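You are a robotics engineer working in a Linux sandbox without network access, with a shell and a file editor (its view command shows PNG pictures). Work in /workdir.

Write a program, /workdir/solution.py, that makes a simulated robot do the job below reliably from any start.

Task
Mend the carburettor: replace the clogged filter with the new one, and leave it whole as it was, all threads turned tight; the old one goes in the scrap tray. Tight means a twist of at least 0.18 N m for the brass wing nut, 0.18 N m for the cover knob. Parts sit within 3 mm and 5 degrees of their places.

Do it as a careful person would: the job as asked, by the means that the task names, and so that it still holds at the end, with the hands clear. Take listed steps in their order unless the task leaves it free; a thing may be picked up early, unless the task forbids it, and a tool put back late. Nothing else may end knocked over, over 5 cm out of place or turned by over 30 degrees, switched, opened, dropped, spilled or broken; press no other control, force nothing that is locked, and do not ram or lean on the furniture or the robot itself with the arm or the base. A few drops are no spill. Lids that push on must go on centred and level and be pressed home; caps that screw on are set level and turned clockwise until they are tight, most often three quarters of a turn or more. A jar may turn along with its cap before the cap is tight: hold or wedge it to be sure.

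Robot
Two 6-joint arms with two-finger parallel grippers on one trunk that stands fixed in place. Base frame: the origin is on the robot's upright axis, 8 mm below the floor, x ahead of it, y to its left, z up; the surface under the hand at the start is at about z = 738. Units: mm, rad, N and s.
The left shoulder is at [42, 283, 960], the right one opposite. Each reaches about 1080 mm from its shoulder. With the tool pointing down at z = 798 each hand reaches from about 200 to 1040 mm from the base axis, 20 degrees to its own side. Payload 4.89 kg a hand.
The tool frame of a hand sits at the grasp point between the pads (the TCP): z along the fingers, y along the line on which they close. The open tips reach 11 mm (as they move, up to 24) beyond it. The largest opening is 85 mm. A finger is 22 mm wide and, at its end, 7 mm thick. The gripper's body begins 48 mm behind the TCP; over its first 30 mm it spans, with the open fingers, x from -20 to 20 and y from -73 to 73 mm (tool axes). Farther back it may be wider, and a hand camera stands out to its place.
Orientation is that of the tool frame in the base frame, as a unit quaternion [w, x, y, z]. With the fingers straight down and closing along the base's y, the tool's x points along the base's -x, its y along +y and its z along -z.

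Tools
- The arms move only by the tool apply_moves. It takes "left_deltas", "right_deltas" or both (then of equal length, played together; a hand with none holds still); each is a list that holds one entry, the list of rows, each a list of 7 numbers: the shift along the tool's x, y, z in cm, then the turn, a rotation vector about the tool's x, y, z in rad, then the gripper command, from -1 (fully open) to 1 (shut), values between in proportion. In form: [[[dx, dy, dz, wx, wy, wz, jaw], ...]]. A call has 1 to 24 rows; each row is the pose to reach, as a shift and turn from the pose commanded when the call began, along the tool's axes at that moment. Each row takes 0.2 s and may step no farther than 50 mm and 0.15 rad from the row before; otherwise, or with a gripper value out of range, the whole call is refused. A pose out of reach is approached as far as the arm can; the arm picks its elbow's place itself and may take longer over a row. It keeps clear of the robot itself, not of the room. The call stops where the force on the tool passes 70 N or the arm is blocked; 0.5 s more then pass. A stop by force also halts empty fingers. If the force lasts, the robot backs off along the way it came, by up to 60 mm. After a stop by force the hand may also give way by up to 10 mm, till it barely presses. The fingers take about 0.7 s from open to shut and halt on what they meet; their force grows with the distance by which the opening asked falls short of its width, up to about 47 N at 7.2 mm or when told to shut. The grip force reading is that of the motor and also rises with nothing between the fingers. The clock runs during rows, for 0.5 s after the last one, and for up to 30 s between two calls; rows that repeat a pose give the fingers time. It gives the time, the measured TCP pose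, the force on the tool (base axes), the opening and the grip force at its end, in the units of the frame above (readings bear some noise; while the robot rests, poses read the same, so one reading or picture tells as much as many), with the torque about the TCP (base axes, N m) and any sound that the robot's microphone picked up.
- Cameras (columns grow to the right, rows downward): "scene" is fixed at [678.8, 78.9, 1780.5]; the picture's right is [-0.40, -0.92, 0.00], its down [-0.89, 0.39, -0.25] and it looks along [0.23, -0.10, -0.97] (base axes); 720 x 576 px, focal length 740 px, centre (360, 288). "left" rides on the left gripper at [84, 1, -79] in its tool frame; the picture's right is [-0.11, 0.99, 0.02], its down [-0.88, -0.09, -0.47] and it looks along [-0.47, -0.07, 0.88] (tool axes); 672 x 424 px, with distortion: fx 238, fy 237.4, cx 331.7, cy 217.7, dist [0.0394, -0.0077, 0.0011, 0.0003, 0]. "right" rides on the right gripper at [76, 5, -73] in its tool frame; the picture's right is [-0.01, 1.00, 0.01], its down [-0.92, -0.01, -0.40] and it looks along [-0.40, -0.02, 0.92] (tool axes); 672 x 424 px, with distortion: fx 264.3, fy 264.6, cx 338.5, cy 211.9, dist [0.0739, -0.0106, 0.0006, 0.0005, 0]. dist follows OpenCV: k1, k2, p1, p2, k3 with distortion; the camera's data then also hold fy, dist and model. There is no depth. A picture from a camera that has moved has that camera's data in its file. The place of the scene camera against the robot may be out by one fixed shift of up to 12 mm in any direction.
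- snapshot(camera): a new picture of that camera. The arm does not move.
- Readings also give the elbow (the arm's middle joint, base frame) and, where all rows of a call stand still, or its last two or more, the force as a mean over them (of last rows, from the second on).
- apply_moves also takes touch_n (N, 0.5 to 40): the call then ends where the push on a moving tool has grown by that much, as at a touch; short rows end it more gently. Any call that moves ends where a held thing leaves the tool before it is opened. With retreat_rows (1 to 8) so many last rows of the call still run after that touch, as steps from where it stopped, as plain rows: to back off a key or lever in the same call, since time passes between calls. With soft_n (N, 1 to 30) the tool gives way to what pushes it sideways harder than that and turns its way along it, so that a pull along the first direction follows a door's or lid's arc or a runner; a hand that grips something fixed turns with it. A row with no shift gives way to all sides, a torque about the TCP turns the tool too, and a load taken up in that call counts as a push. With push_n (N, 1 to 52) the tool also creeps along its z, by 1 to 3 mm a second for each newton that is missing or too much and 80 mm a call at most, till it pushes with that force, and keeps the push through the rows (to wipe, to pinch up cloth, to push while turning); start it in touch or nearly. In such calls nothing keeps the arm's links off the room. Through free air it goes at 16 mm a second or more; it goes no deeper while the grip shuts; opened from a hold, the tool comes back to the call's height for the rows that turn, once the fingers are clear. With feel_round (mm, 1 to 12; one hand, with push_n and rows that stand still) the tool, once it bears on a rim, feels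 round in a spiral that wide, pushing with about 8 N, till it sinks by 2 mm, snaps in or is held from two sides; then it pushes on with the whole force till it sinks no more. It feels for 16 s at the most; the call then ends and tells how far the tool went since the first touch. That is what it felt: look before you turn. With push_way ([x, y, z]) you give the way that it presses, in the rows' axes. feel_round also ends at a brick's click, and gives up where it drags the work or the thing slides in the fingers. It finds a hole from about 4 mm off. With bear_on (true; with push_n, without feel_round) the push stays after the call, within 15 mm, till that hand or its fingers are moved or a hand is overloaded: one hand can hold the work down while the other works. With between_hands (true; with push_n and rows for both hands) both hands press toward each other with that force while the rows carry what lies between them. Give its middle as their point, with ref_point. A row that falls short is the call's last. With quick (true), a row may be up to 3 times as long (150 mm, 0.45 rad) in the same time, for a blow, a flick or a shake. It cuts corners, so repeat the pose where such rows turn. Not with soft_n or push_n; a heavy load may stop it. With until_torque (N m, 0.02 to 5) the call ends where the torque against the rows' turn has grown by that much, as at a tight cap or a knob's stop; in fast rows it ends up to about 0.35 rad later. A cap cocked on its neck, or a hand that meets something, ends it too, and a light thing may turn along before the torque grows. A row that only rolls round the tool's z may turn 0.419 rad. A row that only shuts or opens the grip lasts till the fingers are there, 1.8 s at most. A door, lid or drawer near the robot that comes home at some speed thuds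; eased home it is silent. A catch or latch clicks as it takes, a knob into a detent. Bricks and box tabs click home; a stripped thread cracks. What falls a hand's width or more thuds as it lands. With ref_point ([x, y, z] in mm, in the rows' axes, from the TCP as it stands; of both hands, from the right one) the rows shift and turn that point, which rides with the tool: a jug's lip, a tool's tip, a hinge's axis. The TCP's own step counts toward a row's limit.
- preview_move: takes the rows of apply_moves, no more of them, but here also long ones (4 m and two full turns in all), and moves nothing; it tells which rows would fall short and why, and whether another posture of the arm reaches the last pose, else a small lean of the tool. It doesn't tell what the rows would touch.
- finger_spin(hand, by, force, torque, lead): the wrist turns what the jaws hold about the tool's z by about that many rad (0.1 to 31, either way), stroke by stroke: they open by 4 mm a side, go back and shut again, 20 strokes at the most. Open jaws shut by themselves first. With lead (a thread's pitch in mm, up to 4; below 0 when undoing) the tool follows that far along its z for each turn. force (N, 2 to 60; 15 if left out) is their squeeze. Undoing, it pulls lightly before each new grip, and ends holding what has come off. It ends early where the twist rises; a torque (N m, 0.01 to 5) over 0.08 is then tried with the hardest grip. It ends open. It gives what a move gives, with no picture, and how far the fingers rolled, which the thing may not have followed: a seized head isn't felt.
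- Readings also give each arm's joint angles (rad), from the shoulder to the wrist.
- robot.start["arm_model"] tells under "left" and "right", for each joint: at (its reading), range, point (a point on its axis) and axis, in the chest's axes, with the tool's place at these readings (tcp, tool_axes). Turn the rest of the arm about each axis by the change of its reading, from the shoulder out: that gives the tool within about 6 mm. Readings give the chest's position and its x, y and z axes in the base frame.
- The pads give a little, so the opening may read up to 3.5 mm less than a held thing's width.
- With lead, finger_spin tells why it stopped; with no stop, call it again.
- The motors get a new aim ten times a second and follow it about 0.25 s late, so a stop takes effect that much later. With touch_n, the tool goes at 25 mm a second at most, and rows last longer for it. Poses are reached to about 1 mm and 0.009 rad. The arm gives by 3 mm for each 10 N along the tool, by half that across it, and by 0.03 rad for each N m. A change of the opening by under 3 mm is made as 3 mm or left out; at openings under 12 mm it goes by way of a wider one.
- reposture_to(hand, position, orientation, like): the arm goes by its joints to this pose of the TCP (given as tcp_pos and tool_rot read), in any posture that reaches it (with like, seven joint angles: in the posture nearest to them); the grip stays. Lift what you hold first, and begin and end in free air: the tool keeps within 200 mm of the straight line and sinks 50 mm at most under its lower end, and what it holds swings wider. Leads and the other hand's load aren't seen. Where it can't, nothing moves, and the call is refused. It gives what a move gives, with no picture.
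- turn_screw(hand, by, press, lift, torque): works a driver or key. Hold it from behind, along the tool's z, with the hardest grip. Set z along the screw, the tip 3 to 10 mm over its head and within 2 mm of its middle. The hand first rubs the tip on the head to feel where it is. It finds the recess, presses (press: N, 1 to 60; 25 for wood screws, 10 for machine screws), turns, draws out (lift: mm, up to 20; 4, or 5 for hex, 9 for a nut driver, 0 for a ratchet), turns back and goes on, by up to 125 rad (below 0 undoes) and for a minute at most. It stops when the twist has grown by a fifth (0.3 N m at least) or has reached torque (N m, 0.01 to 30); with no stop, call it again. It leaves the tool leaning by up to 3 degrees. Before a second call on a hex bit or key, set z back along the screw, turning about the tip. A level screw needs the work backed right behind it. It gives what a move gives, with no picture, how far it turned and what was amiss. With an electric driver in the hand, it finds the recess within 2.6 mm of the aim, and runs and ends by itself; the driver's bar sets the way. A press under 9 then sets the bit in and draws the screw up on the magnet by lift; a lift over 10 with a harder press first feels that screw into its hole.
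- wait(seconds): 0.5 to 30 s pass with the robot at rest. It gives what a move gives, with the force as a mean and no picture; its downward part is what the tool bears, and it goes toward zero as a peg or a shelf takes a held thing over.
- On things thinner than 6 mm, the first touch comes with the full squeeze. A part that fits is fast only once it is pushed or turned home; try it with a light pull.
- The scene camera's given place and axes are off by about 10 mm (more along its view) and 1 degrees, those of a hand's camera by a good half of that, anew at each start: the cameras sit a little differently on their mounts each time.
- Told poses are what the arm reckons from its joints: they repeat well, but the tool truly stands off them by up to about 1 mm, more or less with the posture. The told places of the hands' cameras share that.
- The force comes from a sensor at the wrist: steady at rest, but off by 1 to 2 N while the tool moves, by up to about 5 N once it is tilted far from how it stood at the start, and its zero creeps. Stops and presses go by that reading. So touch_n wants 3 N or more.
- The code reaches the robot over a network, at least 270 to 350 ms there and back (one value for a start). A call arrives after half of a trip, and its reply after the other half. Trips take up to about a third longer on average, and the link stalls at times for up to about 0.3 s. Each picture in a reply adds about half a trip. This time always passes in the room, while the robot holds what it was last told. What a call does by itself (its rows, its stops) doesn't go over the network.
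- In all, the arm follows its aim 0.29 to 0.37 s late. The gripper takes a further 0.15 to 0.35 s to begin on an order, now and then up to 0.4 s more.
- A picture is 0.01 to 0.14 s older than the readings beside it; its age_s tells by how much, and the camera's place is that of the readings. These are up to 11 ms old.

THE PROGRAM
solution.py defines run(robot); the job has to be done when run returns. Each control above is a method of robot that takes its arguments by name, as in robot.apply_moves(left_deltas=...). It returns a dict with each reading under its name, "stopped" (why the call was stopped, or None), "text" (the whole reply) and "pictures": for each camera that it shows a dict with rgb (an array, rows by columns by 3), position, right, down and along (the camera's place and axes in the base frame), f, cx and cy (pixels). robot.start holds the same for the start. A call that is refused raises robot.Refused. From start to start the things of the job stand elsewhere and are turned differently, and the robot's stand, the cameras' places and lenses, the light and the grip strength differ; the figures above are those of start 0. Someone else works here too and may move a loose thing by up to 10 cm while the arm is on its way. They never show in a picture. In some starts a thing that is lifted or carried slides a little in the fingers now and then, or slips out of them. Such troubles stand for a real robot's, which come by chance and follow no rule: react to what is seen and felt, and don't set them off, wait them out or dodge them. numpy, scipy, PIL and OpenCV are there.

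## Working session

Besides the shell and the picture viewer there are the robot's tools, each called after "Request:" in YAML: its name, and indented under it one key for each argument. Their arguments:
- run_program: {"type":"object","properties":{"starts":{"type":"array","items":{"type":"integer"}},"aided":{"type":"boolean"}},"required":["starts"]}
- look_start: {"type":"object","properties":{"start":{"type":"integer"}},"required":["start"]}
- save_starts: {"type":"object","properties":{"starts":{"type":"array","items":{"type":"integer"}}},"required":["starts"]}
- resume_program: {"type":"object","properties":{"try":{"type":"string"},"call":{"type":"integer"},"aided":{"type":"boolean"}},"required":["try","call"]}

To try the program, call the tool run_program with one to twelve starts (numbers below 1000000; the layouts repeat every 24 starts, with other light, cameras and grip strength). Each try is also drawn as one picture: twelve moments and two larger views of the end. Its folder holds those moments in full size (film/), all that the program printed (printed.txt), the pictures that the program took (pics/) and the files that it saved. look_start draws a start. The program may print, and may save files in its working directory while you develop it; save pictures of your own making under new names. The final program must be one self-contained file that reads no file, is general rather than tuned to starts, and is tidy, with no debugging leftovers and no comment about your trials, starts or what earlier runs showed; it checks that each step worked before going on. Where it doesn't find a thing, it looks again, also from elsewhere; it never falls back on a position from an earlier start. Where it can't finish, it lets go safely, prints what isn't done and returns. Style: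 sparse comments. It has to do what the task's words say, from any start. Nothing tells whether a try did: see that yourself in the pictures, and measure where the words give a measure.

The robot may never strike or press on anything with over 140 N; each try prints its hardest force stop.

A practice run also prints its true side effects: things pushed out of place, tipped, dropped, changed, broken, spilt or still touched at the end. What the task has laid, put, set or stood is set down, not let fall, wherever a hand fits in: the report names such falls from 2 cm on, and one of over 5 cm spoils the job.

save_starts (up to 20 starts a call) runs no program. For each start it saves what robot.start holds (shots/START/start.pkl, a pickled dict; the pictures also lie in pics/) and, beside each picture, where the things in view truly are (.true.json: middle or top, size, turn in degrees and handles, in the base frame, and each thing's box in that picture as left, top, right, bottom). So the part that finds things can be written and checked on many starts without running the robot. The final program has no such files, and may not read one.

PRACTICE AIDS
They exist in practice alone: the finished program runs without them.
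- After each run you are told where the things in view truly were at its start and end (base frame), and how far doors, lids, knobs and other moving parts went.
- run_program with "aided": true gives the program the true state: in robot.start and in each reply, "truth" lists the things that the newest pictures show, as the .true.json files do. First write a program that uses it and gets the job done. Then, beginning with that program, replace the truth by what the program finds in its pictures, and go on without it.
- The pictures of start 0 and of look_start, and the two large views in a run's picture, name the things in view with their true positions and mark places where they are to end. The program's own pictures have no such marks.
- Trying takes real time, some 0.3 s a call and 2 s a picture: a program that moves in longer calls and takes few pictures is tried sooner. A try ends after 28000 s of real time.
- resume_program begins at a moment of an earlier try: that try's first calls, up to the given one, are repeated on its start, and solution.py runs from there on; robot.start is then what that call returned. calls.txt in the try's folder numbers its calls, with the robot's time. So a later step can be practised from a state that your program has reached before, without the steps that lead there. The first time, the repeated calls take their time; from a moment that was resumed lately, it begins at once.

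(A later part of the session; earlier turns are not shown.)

Request:
run_program:
  starts: [10,22,49,51,52,54,55,56,61,62,63,67]
  aided: true

```text
start 10: the program ran to its end; ended at 991 s after 495 calls; force stops 0; side effects: none; picture: runs/026_start10/film.png
truly, at the start (base frame, mm): mower carburettor middle [918.0, 169.0, 805.0], turned -118.0 degrees; new filter middle [799.0, 419.0, 770.0], turned -84.0 degrees; air filter cover middle [918.0, 169.0, 824.0], turned -118.0 degrees; cover knob middle [918.0, 169.0, 873.0], turned 86.0 degrees; scrap tray top [974.0, -120.0, 741.0], turned -76.0 degrees; air cleaner board middle [890.0, 434.0, 741.0], turned -90.0 degrees
truly, at the end (base frame, mm): mower carburettor middle [922.0, 174.0, 805.0], turned -120.0 degrees; air filter cover middle [922.0, 174.0, 824.0], turned -118.0 degrees; cover knob middle [922.0, 174.0, 871.0], turned -53.0 degrees; clogged filter middle [977.0, -120.0, 765.0], turned -134.0 degrees
Trouble: the new filter is not where it was
The filter is changed, both threads are tight, and the old filter is in the scrap tray.

start 22: the program ran to its end; ended at 1448 s after 803 calls; force stops 0; side effects: none; picture: runs/026_start22/film.png
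truly, at the start (base frame, mm): mower carburettor middle [882.0, 230.0, 799.0], turned -105.0 degrees; new filter middle [945.0, 466.0, 765.0], turned 163.0 degrees; air filter cover middle [882.0, 230.0, 818.0], turned -105.0 degrees; cover knob middle [882.0, 230.0, 866.0], turned 172.0 degrees; scrap tray top [1012.0, 13.0, 736.0], turned -94.0 degrees
truly, at the end (base frame, mm): mower carburettor middle [883.0, 231.0, 799.0], turned -105.0 degrees; air filter cover middle [882.0, 230.0, 818.0], turned -105.0 degrees; cover knob middle [883.0, 231.0, 865.0], turned 48.0 degrees; clogged filter middle [996.0, -33.0, 760.0], turned -120.0 degrees; scrap tray top [1012.0, 13.0, 736.0], turned -94.0 degrees
Trouble: the new filter has shifted in the fingers
Trouble: the plate is not where it was
Trouble: the cover is not where it was
The filter is changed, both threads are tight, and the old filter is in the scrap tray.

start 49: the program ran to its end; ended at 1449 s after 792 calls; force stops 0; side effects: none; picture: runs/026_start49/film.png
truly, at the start (base frame, mm): mower carburettor middle [837.0, 160.0, 804.0], turned -61.0 degrees; new filter middle [755.0, 332.0, 761.0], turned -115.0 degrees; air filter cover middle [837.0, 160.0, 822.0], turned -61.0 degrees; cover knob middle [837.0, 160.0, 869.0], turned -61.0 degrees; scrap tray top [922.0, -103.0, 741.0], turned -71.0 degrees; air cleaner board middle [966.0, 389.0, 742.0], turned -96.0 degrees
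truly, at the end (base frame, mm): mower carburettor middle [838.0, 160.0, 804.0], turned -61.0 degrees; air filter cover middle [838.0, 160.0, 822.0], turned 150.0 degrees; cover knob middle [838.0, 160.0, 869.0], turned 129.0 degrees; clogged filter middle [925.0, -103.0, 765.0], turned -67.0 degrees; scrap tray top [922.0, -103.0, 741.0], turned -71.0 degrees
Trouble: the plate slipped out of the fingers
Trouble: the plate has moved
Trouble: the plate slipped out of the fingers
Trouble: the plate slipped out of the fingers
Trouble: the cover slipped out of the fingers
The filter is changed, both threads are tight, and the old filter is in the scrap tray.

start 51: the program ran to its end; ended at 1087 s after 533 calls; force stops 0; side effects: none; picture: runs/026_start51/film.png
truly, at the start (base frame, mm): mower carburettor middle [781.0, -36.0, 808.0], turned -171.0 degrees; new filter middle [815.0, 154.0, 761.0], turned -98.0 degrees; air filter cover middle [781.0, -36.0, 828.0], turned -171.0 degrees; cover knob middle [781.0, -36.0, 880.0], turned 98.0 degrees; scrap tray top [967.0, -300.0, 739.0], turned -103.0 degrees; scrap tray middle [967.0, -300.0, 750.0], turned -103.0 degrees; air cleaner board middle [973.0, 207.0, 739.0], turned -85.0 degrees
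truly, at the end (base frame, mm): mower carburettor middle [781.0, -38.0, 808.0], turned -173.0 degrees; new filter middle [781.0, -37.0, 812.0], turned -107.0 degrees; air filter cover middle [781.0, -38.0, 828.0], turned -179.0 degrees; brass wing nut middle [781.0, -38.0, 855.0], turned -164.0 degrees; cover knob middle [781.0, -38.0, 879.0], turned -67.0 degrees; clogged filter middle [970.0, -298.0, 765.0], turned 168.0 degrees; scrap tray top [967.0, -300.0, 739.0], turned -103.0 degrees
Trouble: the plate is not where it was
Trouble: the cover is not where it was
The filter is changed, both threads are tight, and the old filter is in the scrap tray.

start 52: the program crashed; ended at 624 s after 340 calls; force stops 0; side effects: none; picture: runs/026_start52/film.png
truly, at the start (base frame, mm): mower carburettor middle [827.0, 28.0, 802.0], turned -108.0 degrees; new filter middle [885.0, 352.0, 769.0], turned 107.0 degrees; air filter cover middle [827.0, 28.0, 821.0], turned -108.0 degrees; cover knob middle [827.0, 28.0, 867.0], turned -108.0 degrees; scrap tray top [904.0, -209.0, 740.0], turned -103.0 degrees; scrap tray middle [904.0, -209.0, 751.0], turned -103.0 degrees
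truly, at the end (base frame, mm): mower carburettor middle [827.0, 28.0, 802.0], turned -108.0 degrees; new filter middle [875.0, 248.0, 766.0], turned 75.0 degrees; filter end plate middle [689.0, 186.0, 740.0], turned -99.0 degrees; air filter cover middle [735.0, -129.0, 774.0], turned -121.0 degrees; brass wing nut middle [654.0, -24.0, 744.0], turned 60.0 degrees; cover knob middle [660.0, 84.0, 745.0], turned -153.0 degrees; clogged filter middle [906.0, -210.0, 764.0], turned -125.0 degrees; scrap tray top [904.0, -209.0, 740.0], turned -103.0 degrees; brown mailer right inner wall middle [917.0, -510.0, 553.0], turned to 0.0 degrees (shut 90.0, open 0.0)
truly, parts that move: brown mailer right inner wall turns from 90 (shut) to 0 (open) degrees: 0 at the start, 0 to 0 on the way, 0 at the end
Trouble: the new filter is not where it was
Trouble: the new filter slipped out of the fingers
y", line 970, in examine
    views.append(arm.camera.look(3))
                 ~~~~~~~~~~~~~~~^^^
  File "solution.py", line 1398, in look
    v = _look(s, margin, picture)
  File "solution.py", line 453, in look
    view = View(picture or self.robot.snapshot(camera=self.name)["pictures"][self.name], self.fix, self.wood)
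                           ~~~~~~~~~~~~~~~~~~~^^^^^^^^^^^^^^^^^^
  File "solution.py", line 1343, in snapshot
    r = s.r.snapshot(camera=camera); s.n += 1; s.note(r); s.store(camera, r)
                                               ~~~~~~^^^
  File "solution.py", line 1334, in note
    s.shown[k] = t; s.news.append('      T %s %s yaw %d tilt %d %s' % (k, [int(v) for v in t['centre']], t['yaw'], t['tilt'], [int(v) for v in t['foot_top_z']]))
                                                                                                         ~^^^^^^^
KeyError: 'yaw'

Traceback (most recent call last):
  File "solution.py", line 1410, in run
    log('END cpu', time.process_time()); rec.snapshot(camera='scene'); rec.save()
                                         ~~~~~~~~~~~~^^^^^^^^^^^^^^^^
  File "solution.py", line 1343, in snapshot
    r = s.r.snapshot(camera=camera); s.n += 1; s.note(r); s.store(camera, r)
                                               ~~~~~~^^^
  File "solution.py", line 1333, in note
    if 'centre' in t and (o is None or np.abs(np.subtract(o['centre'], t['centre'])).max() > 0.5 or abs(o['tilt'] - t['tilt']) > 0.5 or abs(o['yaw'] - t['yaw']) > 1.5):
                                                                                                        ~^^^^^^^^
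KeyError: 'tilt'

start 54: the program ran to its end; ended at 1063 s after 513 calls; force stops 0; side effects: none; picture: runs/026_start54/film.png
truly, at the start (base frame, mm): mower carburettor middle [830.0, 99.0, 789.0], turned -37.0 degrees; new filter middle [969.0, 361.0, 755.0], turned 139.0 degrees; air filter cover middle [830.0, 99.0, 807.0], turned -37.0 degrees; cover knob middle [830.0, 99.0, 853.0], turned -37.0 degrees; scrap tray top [965.0, -89.0, 727.0], turned -57.0 degrees
truly, at the end (base frame, mm): mower carburettor middle [829.0, 100.0, 789.0], turned -37.0 degrees; air filter cover middle [829.0, 100.0, 807.0], turned -37.0 degrees; cover knob middle [829.0, 100.0, 853.0], turned 91.0 degrees; clogged filter middle [964.0, -84.0, 750.0], turned -50.0 degrees; scrap tray top [965.0, -89.0, 727.0], turned -57.0 degrees
Trouble: the cover did not sit in its place
The filter is changed, both threads are tight, and the old filter is in the scrap tray.

start 55: the program ran to its end; ended at 1496 s after 784 calls; force stops 0; side effects: none; picture: runs/026_start55/film.png
truly, at the start (base frame, mm): mower carburettor middle [832.0, 184.0, 798.0], turned -64.0 degrees; new filter middle [746.0, 349.0, 752.0], turned 46.0 degrees; air filter cover middle [832.0, 184.0, 818.0], turned -64.0 degrees; cover knob middle [832.0, 184.0, 869.0], turned -162.0 degrees; scrap tray top [887.0, -90.0, 730.0], turned -72.0 degrees
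truly, at the end (base frame, mm): mower carburettor middle [832.0, 184.0, 798.0], turned -64.0 degrees; air filter cover middle [833.0, 183.0, 818.0], turned -65.0 degrees; cover knob middle [832.0, 184.0, 868.0], turned 169.0 degrees; clogged filter middle [888.0, -89.0, 756.0], turned -80.0 degrees; scrap tray top [887.0, -90.0, 730.0], turned -72.0 degrees
Trouble: the new filter has shifted in the fingers
Trouble: the new filter has shifted in the fingers
Trouble: the new filter is not where it was
Trouble: the plate has shifted in the fingers
Trouble: the fingers did not get round the plate
Trouble: the fingers did not get round the plate
Trouble: the cover did not sit in its place
The filter is changed, both threads are tight, and the old filter is in the scrap tray.

start 56: the program ran to its end; ended at 963 s after 436 calls; force stops 0; side effects: none; picture: runs/026_start56/film.png
truly, at the start (base frame, mm): mower carburettor middle [805.0, 77.0, 813.0], turned -77.0 degrees; new filter middle [895.0, 278.0, 774.0], turned -35.0 degrees; air filter cover middle [805.0, 77.0, 833.0], turned -77.0 degrees; cover knob middle [805.0, 77.0, 886.0], turned 63.0 degrees; scrap tray top [922.0, -118.0, 743.0], turned -66.0 degrees
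truly, at the end (base frame, mm): mower carburettor middle [806.0, 77.0, 813.0], turned -77.0 degrees; new filter middle [806.0, 77.0, 817.0], turned -49.0 degrees; filter end plate middle [805.0, 76.0, 848.0], turned -77.0 degrees; air filter cover middle [673.0, -97.0, 781.0], turned -92.0 degrees; brass wing nut middle [712.0, 196.0, 746.0], turned 79.0 degrees; cover knob middle [642.0, 8.0, 749.0], turned 60.0 degrees; clogged filter middle [927.0, -119.0, 769.0], turned -91.0 degrees; scrap tray top [922.0, -118.0, 743.0], turned -66.0 degrees
Trouble: the old filter is not where it was
Trouble: the nut slipped out of the fingers
Trouble: the fingers did not close on the nut
Trouble: no hand gets at the nut
Trouble: no hand gets at the nut
Trouble: the nut is not where it was
Trouble: no hand gets at the nut
Trouble: no hand gets at the nut
Not done: put back nut
Not done: put back cover
Not done: put back knob

start 61: the program ran to its end; ended at 1070 s after 538 calls; force stops 0; side effects: none; picture: runs/026_start61/film.png
truly, at the start (base frame, mm): mower carburettor middle [823.0, 157.0, 807.0], turned -128.0 degrees; new filter middle [788.0, 380.0, 769.0], turned 123.0 degrees; air filter cover middle [823.0, 157.0, 827.0], turned -128.0 degrees; cover knob middle [823.0, 157.0, 877.0], turned -128.0 degrees; scrap tray top [860.0, -85.0, 740.0], turned -114.0 degrees; air cleaner board middle [826.0, 453.0, 740.0], turned -92.0 degrees
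truly, at the end (base frame, mm): mower carburettor middle [823.0, 157.0, 807.0], turned -128.0 degrees; air filter cover middle [823.0, 157.0, 827.0], turned -128.0 degrees; cover knob middle [823.0, 157.0, 877.0], turned 50.0 degrees; clogged filter middle [864.0, -80.0, 765.0], turned -143.0 degrees; scrap tray top [860.0, -85.0, 740.0], turned -114.0 degrees; air cleaner board middle [826.0, 453.0, 740.0], turned -92.0 degrees
Trouble: the knob is not where it was
The filter is changed, both threads are tight, and the old filter is in the scrap tray.

start 62: the program ran to its end; ended at 1070 s after 545 calls; force stops 0; side effects: none; picture: runs/026_start62/film.png
truly, at the start (base frame, mm): mower carburettor middle [864.0, 186.0, 797.0], turned -65.0 degrees; new filter middle [908.0, 422.0, 760.0], turned -126.0 degrees; air filter cover middle [864.0, 186.0, 817.0], turned -65.0 degrees; cover knob middle [864.0, 186.0, 867.0], turned -65.0 degrees; scrap tray top [1001.0, -55.0, 729.0], turned -89.0 degrees
truly, at the end (base frame, mm): mower carburettor middle [864.0, 186.0, 797.0], turned -65.0 degrees; air filter cover middle [864.0, 186.0, 817.0], turned -65.0 degrees; cover knob middle [864.0, 186.0, 867.0], turned -33.0 degrees; clogged filter middle [984.0, -79.0, 755.0], turned -82.0 degrees; scrap tray top [1001.0, -55.0, 729.0], turned -89.0 degrees
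Trouble: the cover did not sit in its place
The filter is changed, both threads are tight, and the old filter is in the scrap tray.

start 63: the program ran to its end; ended at 932 s after 476 calls; force stops 0; side effects: none; picture: runs/026_start63/film.png
truly, at the start (base frame, mm): mower carburettor middle [756.0, -43.0, 807.0], turned -88.0 degrees; new filter middle [848.0, 254.0, 769.0], turned 45.0 degrees; air filter cover middle [756.0, -43.0, 828.0], turned -88.0 degrees; cover knob middle [756.0, -43.0, 880.0], turned -88.0 degrees; scrap tray top [844.0, -298.0, 737.0], turned -62.0 degrees; scrap tray middle [844.0, -298.0, 747.0], turned -62.0 degrees
truly, at the end (base frame, mm): mower carburettor middle [756.0, -43.0, 807.0], turned -88.0 degrees; new filter middle [756.0, -43.0, 812.0], turned 23.0 degrees; air filter cover middle [756.0, -43.0, 828.0], turned -89.0 degrees; brass wing nut middle [756.0, -43.0, 855.0], turned -104.0 degrees; cover knob middle [756.0, -43.0, 880.0], turned -54.0 degrees; clogged filter middle [842.0, -298.0, 764.0], turned -106.0 degrees; scrap tray top [844.0, -298.0, 737.0], turned -62.0 degrees
Trouble: the cover is not where it was
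The filter is changed, both threads are tight, and the old filter is in the scrap tray.

start 67: the program ran to its end; ended at 917 s after 462 calls; force stops 0; side effects: none; picture: runs/026_start67/film.png
truly, at the start (base frame, mm): mower carburettor middle [815.0, -95.0, 790.0], turned -72.0 degrees; new filter middle [873.0, 117.0, 755.0], turned 168.0 degrees; air filter cover middle [815.0, -95.0, 810.0], turned -72.0 degrees; cover knob middle [815.0, -95.0, 858.0], turned -72.0 degrees; scrap tray top [859.0, -389.0, 725.0], turned -110.0 degrees; scrap tray middle [859.0, -389.0, 735.0], turned -110.0 degrees
truly, at the end (base frame, mm): mower carburettor middle [815.0, -95.0, 790.0], turned -72.0 degrees; new filter middle [815.0, -95.0, 795.0], turned 157.0 degrees; filter end plate middle [815.0, -95.0, 823.0], turned -71.0 degrees; air filter cover middle [815.0, -95.0, 810.0], turned -72.0 degrees; brass wing nut middle [815.0, -95.0, 835.0], turned 174.0 degrees; cover knob middle [815.0, -95.0, 858.0], turned 133.0 degrees; clogged filter middle [863.0, -388.0, 749.0], turned -93.0 degrees; scrap tray top [860.0, -389.0, 725.0], turned -110.0 degrees
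The filter is changed, both threads are tight, and the old filter is in the scrap tray.
```

```bash
cd /workdir && wc -l src/*.py dev/*.py && cat src/a_motion.py src/b_shapes.py
```

```text
   211 src/a_motion.py
   118 src/b_shapes.py
   234 src/c_sight.py
   201 src/d_bench.py
   554 src/e_job.py
    56 dev/base.py
    52 dev/cal0.py
    33 dev/col.py
    14 dev/data.py
     9 dev/ed.py
    35 dev/evloc.py
    27 dev/exp1.py
    21 dev/exp2.py
    52 dev/hooks.py
   418 dev/job.py
    19 dev/mont.py
   159 dev/motion.py
    38 dev/off.py
    40 dev/rec.py
    27 dev/res.py
    19 dev/shapes.py
   221 dev/sight.py
    15 dev/slides.py
    18 dev/sum.py
    12 dev/threads.py
    18 dev/top.py
     8 dev/truth.py
    36 dev/tune.py
    12 dev/tw.py
  2677 total
"""Changes the carburettor's air filter: knob, cover, wing nut and end plate come off and go back on."""
from collections import namedtuple
from contextlib import contextmanager
from itertools import product

import cv2
import numpy as np
from scipy import ndimage
from scipy.spatial import cKDTree
from scipy.spatial.transform import Rotation

UP = np.array([0.0, 0.0, 1.0])
TURN = 2 * np.pi


class Trouble(Exception):
    """A step did not work out; it may be tried again."""


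def spin(vector):
    return Rotation.from_rotvec(vector).as_matrix()


def unit(v):
    return v / (np.linalg.norm(v, axis=-1, keepdims=True) + 1e-12)


def wrap(angle, period=TURN):
    return (angle + period / 2) % period - period / 2


def ramp(value, low, high):
    return np.clip((value - low) / (high - low), 0, 1).astype(np.float32)


def apart(a, b):
    return np.hypot(a[..., 0] - b[0], a[..., 1] - b[1])


def at_height(point, z):
    return np.array([point[0], point[1], z], float)


# Arms

def tool_frame(yaw, lean=0.0):
    """Fingers down, closing line level; lean swings the fingers toward the camera's side."""
    return spin(UP * yaw) @ np.diag([-1.0, 1.0, -1.0]) @ spin([0.0, lean, 0.0])


def tip_length(gap):
    return np.sqrt(57.5 ** 2 - (gap / 2 - 5.5) ** 2) - 33.2


def finger_sections(gap, side, margin=0.0):
    """Corners of a finger's cross-sections from its tip to its root, in tool axes."""
    tip = tip_length(gap)
    levels = [(tip + margin, 11, 8), (tip - 38, 11, 24), (tip - 42, 19, 34), (-70, 20, 45 - gap / 6)]
    return np.array([[(x * (half + margin), side * (gap / 2 + y), z) for x in (-1, 0, 1)
                      for y in (-margin, thick + margin)] for z, half, thick in levels])


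def hand_points(gap):
    """Points on the fingers, the gripper's body and the camera, in tool axes."""
    fingers = [np.linspace(a, b, 6).reshape(-1, 3) for side in (-1, 1)
               for a, b in zip(finger_sections(gap, side), finger_sections(gap, side)[1:])]
    palm = product((-20, 0, 20), (-20, 0, 20), [-48])
    body = product((-58, -30, 0, 35), (-38, 0, 38), (-88, -125))
    camera = product((60, 85, 105), (-18, 0, 18), (-72, -105))
    return np.vstack([*fingers, *palm, *body, *camera])


class Arm:
    """One arm, with the pose that it was last told."""

    LINKS, OFFSET, WRIST, TOOL = 817.0, 134.0, 100.0, 242.0

    def __init__(self, robot, side):
        self.robot, self.side, self.reply = robot, side, robot.start
        self.sign = 1 if side == "left" else -1
        self.base = np.add(robot.start["chest position"], robot.start["arm_model"][side]["point"][0])
        self.opening = min(self.gap, 85.0)
        self.home = np.array([500.0, self.sign * 400, 1040])
        self.camera = Camera(robot, side, self)
        self.held = self.dropped = self.width = None
        self.resync()

    def read(self, name):
        return np.array(self.reply[f"{self.side}_{name}"], float)

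    @property
    def pos(self):
        return self.read("tcp_pos")

    @property
    def rot(self):
        return Rotation.from_quat(np.roll(self.read("tool_rot"), -1)).as_matrix()

    @property
    def gap(self):
        return float(self.read("finger_gap"))

    @property
    def twist(self):
        return self.sign * self.read("joint angles")[6]

    @property
    def yaw(self):
        rough = self.twist - self.sign * self.read("joint angles")[0]
        return rough + wrap(np.arctan2(-self.aim_rot[0, 1], self.aim_rot[1, 1]) - rough)

    @property
    def lean(self):
        return np.arctan2(self.aim_rot[2, 0], -self.aim_rot[2, 2])

    @property
    def load(self):
        return self.held.carried(self.pos, self.rot)

    @property
    def squeeze(self):
        """The opening to ask for: narrow parts get the hardest grip."""
        return self.width - 5.5 if self.width > 20 else 0.0

    def resync(self):
        self.aim, self.aim_rot = self.pos, self.rot

    def heading(self, point):
        """Yaw of the tool over a point when the wrist is not twisted."""
        way = point[:2] - self.base[:2]
        return np.arctan2(way[1], way[0]) + self.sign * np.arcsin(min(1, self.OFFSET / np.hypot(*way)))

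    def posture(self, pos, yaw, lean):
        """How far the arm is from full stretch at this pose, and the twist of its wrist."""
        rot = tool_frame(yaw, lean)
        wrist = pos - self.TOOL * rot[:, 2]
        normal = spin(UP * self.heading(wrist))[:, 1]
        link = unit(np.cross(rot[:, 2], normal))
        stretch = np.linalg.norm(np.cross(wrist - self.WRIST * link - self.base, normal))
        rough = yaw - self.heading(wrist)
        return self.LINKS - stretch, rough + wrap(np.arctan2(-link @ rot[:, 1], -link @ rot[:, 0]) - rough)

    def reaches(self, pos, yaw, lean):
        slack, twist = self.posture(pos, yaw, lean)
        return (12 if abs(lean) > 0.1 else 0) < slack < 550 and abs(twist) < 2.9

    def reachable(self, pos, yaw, lean):
        """The position, drawn toward the shoulder as far as needed."""
        pos = np.array(pos, float)
        while self.posture(pos, yaw, lean)[0] < 1:
            pos[:2] -= unit(pos[:2] - self.base[:2]) / 2
        return pos

    def play(self, poses, **options):
        """Runs (position, rotation, opening) rows in one call; true if it was stopped."""
        rows, last = [], np.zeros(3)
        for pos, rot, opening in poses:
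            turn = Rotation.from_matrix(self.aim_rot.T @ rot).as_rotvec()
            last = min(turn, turn - TURN * unit(turn), key=lambda t: np.linalg.norm(t - last))
            shift = self.aim_rot.T @ (pos - self.aim) / 10
            rows.append([*map(float, shift), *map(float, last), float(np.clip(1 - opening / 42.5, -1, 1))])
        self.reply = self.robot.apply_moves(**{f"{self.side}_deltas": [rows]}, **options)
        begin = self.aim
        self.aim, self.aim_rot, self.opening = poses[-1]
        stopped = self.reply["stopped"] or ""
        if "row's line" in stopped:
            way = unit(self.aim - begin)
            self.aim = begin + way * (way @ (self.pos - begin))
        elif stopped or "push_n" in options or "short" in self.reply["text"]:
            self.resync()
        if self.held and (self.gap < self.opening + 1.2 or "left the tool" in stopped):
            self.dropped, self.held = self.load, None
            raise Trouble(f"the {self.dropped.name} slipped out of the fingers")
        if stopped and not options:
            raise Trouble(f"the {self.side} hand was {stopped}")
        return bool(stopped)

    def move(self, pos=None, yaw=None, lean=None, opening=None, step=40.0, rest=0, **options):
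        """Goes along a straight line; true if it was stopped on the way."""
        begin = np.array([*self.aim, self.yaw, self.lean])
        end = begin.copy()
        for part, value in ((slice(0, 3), pos), (3, yaw), (4, lean)):
            if value is not None:
                end[part] = value
        end[:3] = self.reachable(end[:3], *end[3:])
        opening = self.opening if opening is None else opening
        way = end - begin
        count = int(max(1, np.ceil(np.linalg.norm(way[:3]) / step), np.ceil(np.hypot(*way[3:]) / 0.12)))
        line = [begin + way * min(k / count, 1) for k in range(1, count + rest + 1)]
        poses = [(p[:3], tool_frame(*p[3:]), opening) for p in line]
        return any(self.play(poses[k:k + 24], **options) for k in range(0, len(poses), 24))

    def roll(self, angle, sink=0.0, opening=None, step=0.4, **options):
        """Turns clockwise about the tool's axis, after setting the opening if one is given."""
        poses = [] if opening is None else [(self.aim, self.aim_rot, opening)]
        opening = self.opening if opening is None else opening
        count = int(max(1, np.ceil(abs(angle) / step)))
        for share in np.arange(1, count + 1) / count:
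            poses.append((self.aim + self.aim_rot[:, 2] * sink * share,
                          self.aim_rot @ spin(UP * angle * share), opening))
        return any(self.play(poses[k:k + 24], **options) for k in range(0, len(poses), 24))

    def press(self, force, **options):
        self.move(rest=5, push_n=force, push_way=(-self.aim_rot[2]).tolist(), **options)

    def go_home(self):
        self.move(self.home, self.heading(self.home) + np.clip(self.twist, -2.7, 2.7), 0)

    def grip(self, opening):
        self.play([(self.aim, self.aim_rot, min(opening, 85))])
        return self.gap


# Shapes, in mm at the carburettor's nominal size

class Solid:
    """A profile of (radius, height) corners swept round the z axis along an outline."""

    def __init__(self, profile, bore=0.0, outline=np.ones_like, count=72, rot=np.eye(3), shift=(0, 0, 0), creases=True):
        self.profile, self.bore, self.outline = np.array(profile, float), bore, outline
        self.rot, self.shift = rot, np.array(shift, float)
        corners = np.array([(bore, profile[0][1]), *profile, (bore, profile[-1][1])], float)
        pitch = max(1.2, TURN * self.profile[:, 0].max() / count)
        loop = np.vstack([np.linspace(a, b, int(np.hypot(*(b - a)) / pitch) + 1, endpoint=False)
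                          for a, b in zip(corners, np.roll(corners, -1, 0))])
        angle = np.arange(count) * TURN / count
        radius = np.maximum(loop[:, :1], 0.01) * outline(angle)
        mesh = np.dstack([radius * np.cos(angle), radius * np.sin(angle), loop[:, 1:] + 0 * angle]) @ rot.T + shift
        ring, rib = np.roll(mesh, -1, 1) - mesh, np.roll(mesh, -1, 0) - mesh
        face = unit(np.cross(ring + np.roll(ring, -1, 0), rib))
        real = np.concatenate([radius, radius]) > 0.1
        self.points = np.concatenate([mesh + ring / 2, mesh + rib / 2])[real]
        self.ways = unit(np.concatenate([ring, rib])[real])
        self.faces = np.stack([np.concatenate([face, face])[real],
                               np.concatenate([np.roll(face, 1, 0), np.roll(face, 1, 1)])[real]])
        self.sharp = creases & (np.sum(self.faces[0] * self.faces[1], -1) < 0.5)

    def contains(self, points):
        x, y, z = np.moveaxis((points - self.shift) @ self.rot, -1, 0)
        radii, heights = self.profile.T
        inside = (z > heights[0] + 0.2) & (z < heights[-1] - 0.2)
        x, y, z = x[inside], y[inside], z[inside]
        radius = np.hypot(x, y) / self.outline(np.arctan2(y, x))
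        inside[inside] = (radius > self.bore * 1.04) & (radius < np.interp(z, heights, radii) - 0.3)
        return inside

    def front(self, eye):
        """Points on the faces that are turned toward the eye."""
        return self.points[np.sum(self.faces * unit(eye - self.points), -1).min(0) > 0.55]

    def edges(self, eye):
        """Points, directions and outward ways of the edges that face the eye, and which lie on the outline."""
        front = np.sum(self.faces * (eye - self.points), -1) > 0
        limb = front[0] != front[1]
        seen = limb | (self.sharp & front[0])
        return self.points[seen], self.ways[seen], self.faces.sum(0)[seen], limb[seen]


def oblong(aspect, power):
    return lambda a: (np.abs(np.cos(a)) ** power + np.abs(np.sin(a) / aspect) ** power) ** (-1 / power)


ELEMENT = Solid([(29.75, 0), (29.75, 4), (29, 6), (29, 46), (29.75, 48), (29.75, 52)], bore=18.6)
SHOULDER = [(33.5 + 5.95 * np.cos(a), 55.05 + 11.1 * np.sin(a)) for a in np.linspace(0, np.pi / 2, 5)]
SCREWS = [Solid([(4, 12.4), (4, 14.4)], count=16, shift=(x, y, 0), creases=False)
          for x in (-68.2, 68.2) for y in (-52.7, 52.7)]
WINGS = [Solid([(8.1, -1.7), (8.1, 1.7)], outline=oblong(0.673, 2), count=32, creases=False,
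               rot=spin([0, -0.654 * side, 0]) @ spin([np.pi / 2, 0, 0]), shift=(10.8 * side, 0, 9))
         for side in (-1, 1)]
SHAPES = {
    "base": [Solid([(77.0, 2.55), (77.2, 12.4)], outline=oblong(0.798, 60), count=160, creases=False), *SCREWS],
    "body": [Solid([(30, 13), (42, 44), (42, 52)], creases=False),
             Solid([(4.0, 52), (4.0, 122), (3.1, 123), (3.1, 146)], count=16)],
    "old filter": [ELEMENT],
    "new filter": [ELEMENT],
    "plate": [Solid([(29.65, 0), (30, 5.2), (28.8, 6.4), (16, 8.3)], bore=4.3)],
    "nut": [Solid([(8.15, 0), (7.25, 9.3)], bore=4.3, count=40), *WINGS],
    "cover": [Solid([(39.4, 0), *SHOULDER, (23.9, 66.65), (23.9, 81.1), (21.4, 83.1)], bore=3.4, creases=False)],
    "knob": [Solid([(9.5, 0), (9.5, 8.2), (17.3, 8.2), (17.3, 17.5), (15.8, 18.6)], count=96, creases=False,
                   outline=lambda a: 1 - 0.084 * (1 - np.cos(6 * a)))],
}
PERIOD = {"base": np.pi, "nut": np.pi, "knob": np.pi / 3}


class Thing:
    """A shape at a place; pos is the middle of its foot."""

    def __init__(self, name, pos, rot=np.eye(3), scale=1.0):
        self.name, self.pos, self.rot, self.scale = name, np.array(pos, float), rot, scale
        self.solids = SHAPES[name]
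        self.radius = self.solids[0].profile[:, 0].max() * scale
        self.height = self.solids[0].profile[-1, 1] * scale
        self.top = self.pos + rot[:, 2] * self.height
        self.middle = (self.pos + self.top) / 2
        self.yaw = np.arctan2(rot[1, 0], rot[0, 0])
        self.tilt = np.arccos(np.clip(rot[2, 2], -1, 1))

    def moved(self, shift=0.0, turn=(0, 0, 0), growth=0.0):
        """Shifted, and turned and grown about its middle."""
        rot = spin(turn) @ self.rot
        pos = self.middle + shift - rot[:, 2] * self.height * (1 + growth) / 2
        return Thing(self.name, pos, rot, self.scale * (1 + growth))

    def carried(self, pos, rot):
        """From the axes of a tool at this pose into the base frame."""
        return Thing(self.name, pos + rot @ self.pos, rot @ self.rot, self.scale)

    def gripped(self, pos, rot):
        """From the base frame into the axes of a tool at this pose."""
        return self.carried(-rot.T @ pos, rot.T)

    def spins(self, step=np.pi / 12):
        """Its turns about its own axis that look different."""
        return [self.moved(turn=self.rot[:, 2] * a) for a in np.arange(0, PERIOD.get(self.name, step) - 0.01, step)]

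    def outward(self, points):
        return (np.asarray(points) * self.scale) @ self.rot.T + self.pos

    def inward(self, points):
        return (points - self.pos) @ self.rot / self.scale

    @property
    def cloud(self):
        return self.outward(np.vstack([solid.points for solid in self.solids]))

    @property
    def ground(self):
        """The point under its middle, level with its lowest point."""
        return at_height(self.middle, self.cloud[:, 2].min())
```

```bash
cd /workdir && cat src/c_sight.py
```

```text
# Sight

CELL = 3.0
AHEAD = np.array([850.0, 0.0, 735.0])
GRID = np.dstack(np.meshgrid(np.arange(300, 1150, CELL), np.arange(-750, 750, CELL), 0.0))

# Ranges of log(red / green), log(green / blue) and log(brightness), less the cast that the bench's wood shows.
CAST = np.array([0.55, 0.3, 1.0])
COLOURS = {
    "wood": [(-0.04, 0.04), (-0.07, 0.05), (-0.6, 0.3)],
    "tray": [(-1.0, -0.22), (0.06, 0.7), (-1.9, 0.1)],
    "cover": [(0.9, 3.0), (-0.6, 0.75), (-1.3, 0.6)],
    "new filter": [(0.0, 0.95), (0.42, 2.2), (-0.9, 0.6)],
    "old filter": [(0.2, 0.52), (0.05, 0.55), (-1.7, -0.15)],
    "nut": [(0.0, 0.36), (0.38, 1.7), (-1.1, 0.6)],
    "plate": [(-0.2, 0.04), (-0.2, 0.05), (-0.5, 0.8)],
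    "knob": [(-0.2, 0.05), (-0.2, 0.06), (-1.9, -0.3)],
    "base": [(-0.25, 0.05), (-0.3, 0.06), (-1.9, -0.2)],
}


class View:
    """A picture with the camera that took it."""

    def __init__(self, picture, fix=np.zeros(9), wood=np.zeros(3)):
        self.rgb = cv2.GaussianBlur(np.asarray(picture["rgb"], np.float32), (0, 0), 0.7)
        red, green, blue = logs = np.log(np.moveaxis(self.rgb, -1, 0) + 6)
        self.shades = np.dstack([red - green, green - blue, logs.max(0)])
        self.wood, self.tints = wood, {}
        self.told_eye = np.array(picture["position"], float)
        self.told_axes = np.array([picture[axis] for axis in ("right", "down", "along")], float)
        self.told_focal = np.array([picture["f"], picture.get("fy", picture["f"])], float)
        self.told_centre = np.array([picture["cx"], picture["cy"]], float) - 0.5
        self.dist = np.array(picture.get("dist", np.zeros(5)), float)
        self.adjust(fix)
        self.clear = np.zeros(self.rgb.shape[:2], np.uint8)
        self.clear[3:-3, 3:-3] = 1

    def adjust(self, fix):
        self.eye = self.told_eye + fix[:3] @ self.told_axes
        self.axes = spin(fix[3:6]) @ self.told_axes
        self.centre = self.told_centre + fix[6:8]
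        self.focal = self.told_focal * (1 + fix[8])

    def bend(self, flat):
        k1, k2, p1, p2, k3 = self.dist
        x, y = flat[..., 0], flat[..., 1]
        r2 = np.minimum(x * x + y * y, 3.5)
        gain = 1 + r2 * (k1 + r2 * (k2 + r2 * k3))
        return np.stack([x * gain + 2 * p1 * x * y + p2 * (r2 + 2 * x * x),
                         y * gain + 2 * p2 * x * y + p1 * (r2 + 2 * y * y)], -1)

    def project(self, points):
        local = (points - self.eye) @ self.axes.T
        flat = np.clip(local[..., :2] / np.maximum(local[..., 2:], 1.0), -8, 8)
        return self.bend(flat) * self.focal + self.centre

    def mask_fingers(self, pos, rot, gap, margin):
        self.tool = pos, rot
        for side in (-1, 1):
            sections = self.project(finger_sections(gap, side, margin) @ rot.T + pos).round().astype(np.int32)
            for pair in zip(sections, sections[1:]):
                cv2.fillConvexPoly(self.clear, cv2.convexHull(np.vstack(pair)), 0)

    def tint(self, name):
        """How well each pixel has the thing's colour, from 0 to 1."""
        if name not in self.tints:
            cast, where = (1, self.clear) if name == "wood" else (CAST, self.clear - self.tint("wood"))
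            low, high = np.float32(np.transpose(COLOURS[name]) + cast * self.wood)
            self.tints[name] = ramp(np.minimum(self.shades - low, high - self.shades).min(-1), -0.06, 0) * where
        return self.tints[name]

    def unhidden(self, points, things):
        steps = np.concatenate([np.arange(1.5, 20, 1.5), np.arange(20, 190, 4.0)])
        rays = points[:, None] + unit(self.eye - points)[:, None] * steps[:, None]
        seen = sample(self.clear, self.project(points)[None])[0] > 0
        for thing in things:
            for solid in thing.solids:
                seen[seen] = ~solid.contains(thing.inward(rays[seen])).any(1)
        return seen

    def edges(self, thing, others=()):
        """The thing's edge points in sight: in its own axes, as pixels, their normals, and if on its outline."""
        eye = thing.inward(self.eye)
        local, ways, outs, limb = map(np.concatenate, zip(*(solid.edges(eye) for solid in thing.solids)))
        pixels, ahead, aside = (self.project(thing.outward(local + 0.1 * step)) for step in (0, ways, outs))
        normals = unit(ahead - pixels)[:, ::-1] * [1, -1]
        normals *= np.sign(np.sum(normals * (aside - pixels), 1))[:, None]
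        grown = [other.moved(growth=0.04) for other in others if other is not thing]
        seen = self.unhidden(thing.outward(local), [thing, *grown])
        return local[seen], pixels[seen], normals[seen], limb[seen]

    def seek(self, pixels, normals, reach, image=None):
        """Offset along each normal to the best edge, and its strength; a given image has to fall outward."""
        offsets = np.arange(-reach - 1, reach + 1.1, 0.5)
        strip = sample(self.rgb if image is None else image, pixels[:, None] + normals[:, None] * offsets[:, None])
        slope = strip[:, :-2] - strip[:, 2:]
        slope = np.linalg.norm(slope, axis=-1) if image is None else np.maximum(slope, 0) * 60
        left, middle, right = slope[:, :-2], slope[:, 1:-1], slope[:, 2:]
        peaks = middle * ((middle >= left) & (middle > right))
        best = np.argmax(peaks * np.exp(-(offsets[2:-2] / reach) ** 2), 1)
        pick = np.arange(len(best)), best
        fine = (left - right)[pick] / np.minimum((left - 2 * middle + right)[pick], -1e-6) / 4
        return offsets[2:-2][best] + np.clip(fine, -0.5, 0.5), peaks[pick]


class Camera:
    """A camera, with the correction of its told place and the colour in which it shows the bench."""

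    def __init__(self, robot, name, arm=None):
        self.robot, self.name, self.arm = robot, name, arm
        self.fix, self.wood = np.zeros(9), np.zeros(3)
        picture = robot.start["pictures"][name]
        if arm:
            view = View(picture)
            self.bracket = view.axes @ (arm.pos - view.eye), view.axes @ arm.rot
        view = self.look(6, picture)
        pixels = view.project(AHEAD + lattice(200, step=10)[None] * [1, 2, 1])
        self.wood = np.median(sample(view.shades, pixels)[sample(view.clear, pixels) > 0], 0)

    def look(self, margin=1.5, picture=None):
        view = View(picture or self.robot.snapshot(camera=self.name)["pictures"][self.name], self.fix, self.wood)
        if self.arm:
            pos, rot = self.bracket
            view.mask_fingers(view.told_eye + pos @ view.told_axes, view.told_axes.T @ rot, self.arm.gap, margin)
        return view


def sample(image, pixels):
    if not pixels.size:
        return np.zeros(pixels.shape[:2] + image.shape[2:])
    return cv2.remap(image, pixels.astype(np.float32), None, cv2.INTER_LINEAR)


def fit(views, build, spread, reaches, start=None, others=(), images=None):
    """Fits the edges of the things that build(values) sets up; spread is how far the values may stray from 0.

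    Gives the values and, per view and thing, the share of its edge points that were met and their number."""
    spread = np.array(spread, float)
    values = np.zeros(len(spread)) if start is None else np.array(start, float)
    free = np.flatnonzero(spread)
    for reach in reaches:
        things, marks = build(values), []
        for k, view in enumerate(views):
            for n, thing in enumerate(things):
                local, pixels, normals, limb = view.edges(thing, [*things, *others])
                offset, strength = view.seek(pixels, normals, reach, images and images[k])
                weight = ramp(strength, 2.5, 9.0) * (limb if images else 1)
                marks.append((view, n, local, pixels + normals * offset[:, None], normals, weight))

        def misses(trial):
            placed = build(trial)
            return np.concatenate([np.sum((view.project(placed[n].outward(local)) - goal) * normals, 1)
                                   for view, n, local, goal, normals, _ in marks])

        weights, noise = np.concatenate([mark[-1] for mark in marks]), reach / 4
        miss = misses(values)
        slopes = np.stack([(misses(values + nudge / 1e3) - miss) * 1e3 for nudge in np.diag(spread)[free]], 1)
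        change = np.zeros(len(free))
        for softness in (3, 2, 1, 1):
            trust = weights / (1 + ((miss + slopes @ change) / (noise * softness)) ** 2) ** 2 / (2 * noise) ** 2
            change = -np.linalg.solve(slopes.T * trust @ slopes + np.eye(len(free)),
                                      slopes.T @ (trust * miss) + values[free] / spread[free])
        values[free] += change * spread[free]
    met = (np.abs(misses(values)) < 0.8) * weights
    parts = np.split(met, np.cumsum([len(mark[-1]) for mark in marks])[:-1])
    counts = np.reshape([len(part) for part in parts], (len(views), -1))
    return values, np.reshape([part.sum() for part in parts], counts.shape) / np.maximum(counts, 1), counts


def likeness(view, thing, shifts=np.zeros((1, 3)), others=(), span=1.0):
    """For each shift of the thing: how well the picture has its edges, and its colour."""
    local, _, normals, _ = view.edges(thing, others)
    inside = thing.outward(np.vstack([solid.front(thing.inward(view.eye)) for solid in thing.solids]))
    inside = inside[::len(inside) // 80 | 1]
    inside = inside[view.unhidden(inside, [thing, *others])]
    if min(len(local), len(inside)) < 8:
        return np.zeros((2, len(shifts)))
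    skip = len(local) // 100 + 1
    pixels, normals = view.project(thing.outward(local[::skip]) + shifts[:, None]), normals[::skip]
    step = sample(view.rgb, pixels + span * normals) - sample(view.rgb, pixels - span * normals)
    return np.array([np.mean(np.tanh(np.linalg.norm(step, axis=-1) / 50) * sample(view.clear, pixels), 1),
                     np.mean(sample(view.tint(thing.name), view.project(inside + shifts[:, None])), 1)])


def refine(views, thing, spread, others=(), axes=np.eye(3)):
    """Fits the thing's shift and turn in the given axes; gives it with the quality of the match."""
    def build(values):
        return [thing.moved(axes @ values[:3], axes @ values[3:6], values[6])]

    values, shares, counts = fit(views, build, [*spread, 0.1 / thing.radius], [4, 2.5, 1.5, 1.5], others=others)
    found = build([*values[:6], 0])[0]
    colour = max(likeness(view, found, others=others)[1, 0] for view in views)
    return found, np.sum(shares * counts) / max(counts.sum(), 50) * ramp(colour, 0.1, 0.35)


def recognise(views, guesses, shifts, spread, others=(), axes=np.eye(3)):
    """Tries the guessed poses at all shifts, refines the likeliest, and gives the best with its quality."""
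    tried = []
    for guess in guesses:
        edges, colour = np.mean([likeness(view, guess, shifts, others, 1.8) for view in views], 0)
        scores = edges * (0.3 + colour)
        tried.append((scores.max(), guess.moved(shifts[scores.argmax()])))
    tried.sort(key=lambda entry: -entry[0])
    fits = [refine(views, thing, spread, others, axes) for _, thing in tried[:2 + len(tried) // 12]]
    return max(fits, key=lambda entry: entry[1])


def lattice(across, upright=(0,), step=2.0):
    line = np.arange(-(across // step), across // step + 1) * step
    return np.array(list(product(line, line, upright)), float)


def plan_view(views, name, z):
    """For each cell of the grid at height z, the share of the views that show the thing's colour there."""
    pixels = [view.project(GRID + z * UP) for view in views]
    tinted = sum(sample(view.tint(name), place) for view, place in zip(views, pixels))
    seen = sum(sample(view.clear, place) for view, place in zip(views, pixels))
    return tinted / np.maximum(seen, min(2, len(views)))


def sightings(views, name, radius, heights):
    """Patches of the thing's colour and size, as (strength, point), the strongest first."""
    found = []
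    for z in heights:
        plan = plan_view(views, name, z) ** 2
        inner, outer = (ndimage.gaussian_filter(plan, share * radius / CELL) for share in (0.5, 1.3))
        peaks = (inner - outer == ndimage.maximum_filter(inner - outer, 15)) & (inner - outer > 0.08)
        found += zip((inner - outer)[peaks], GRID[peaks] + z * UP)
    found.sort(key=lambda entry: -entry[0])
    return [(strength, point) for k, (strength, point) in enumerate(found)
            if all(apart(point, other) > radius + 10 for _, other in found[:k])]
```

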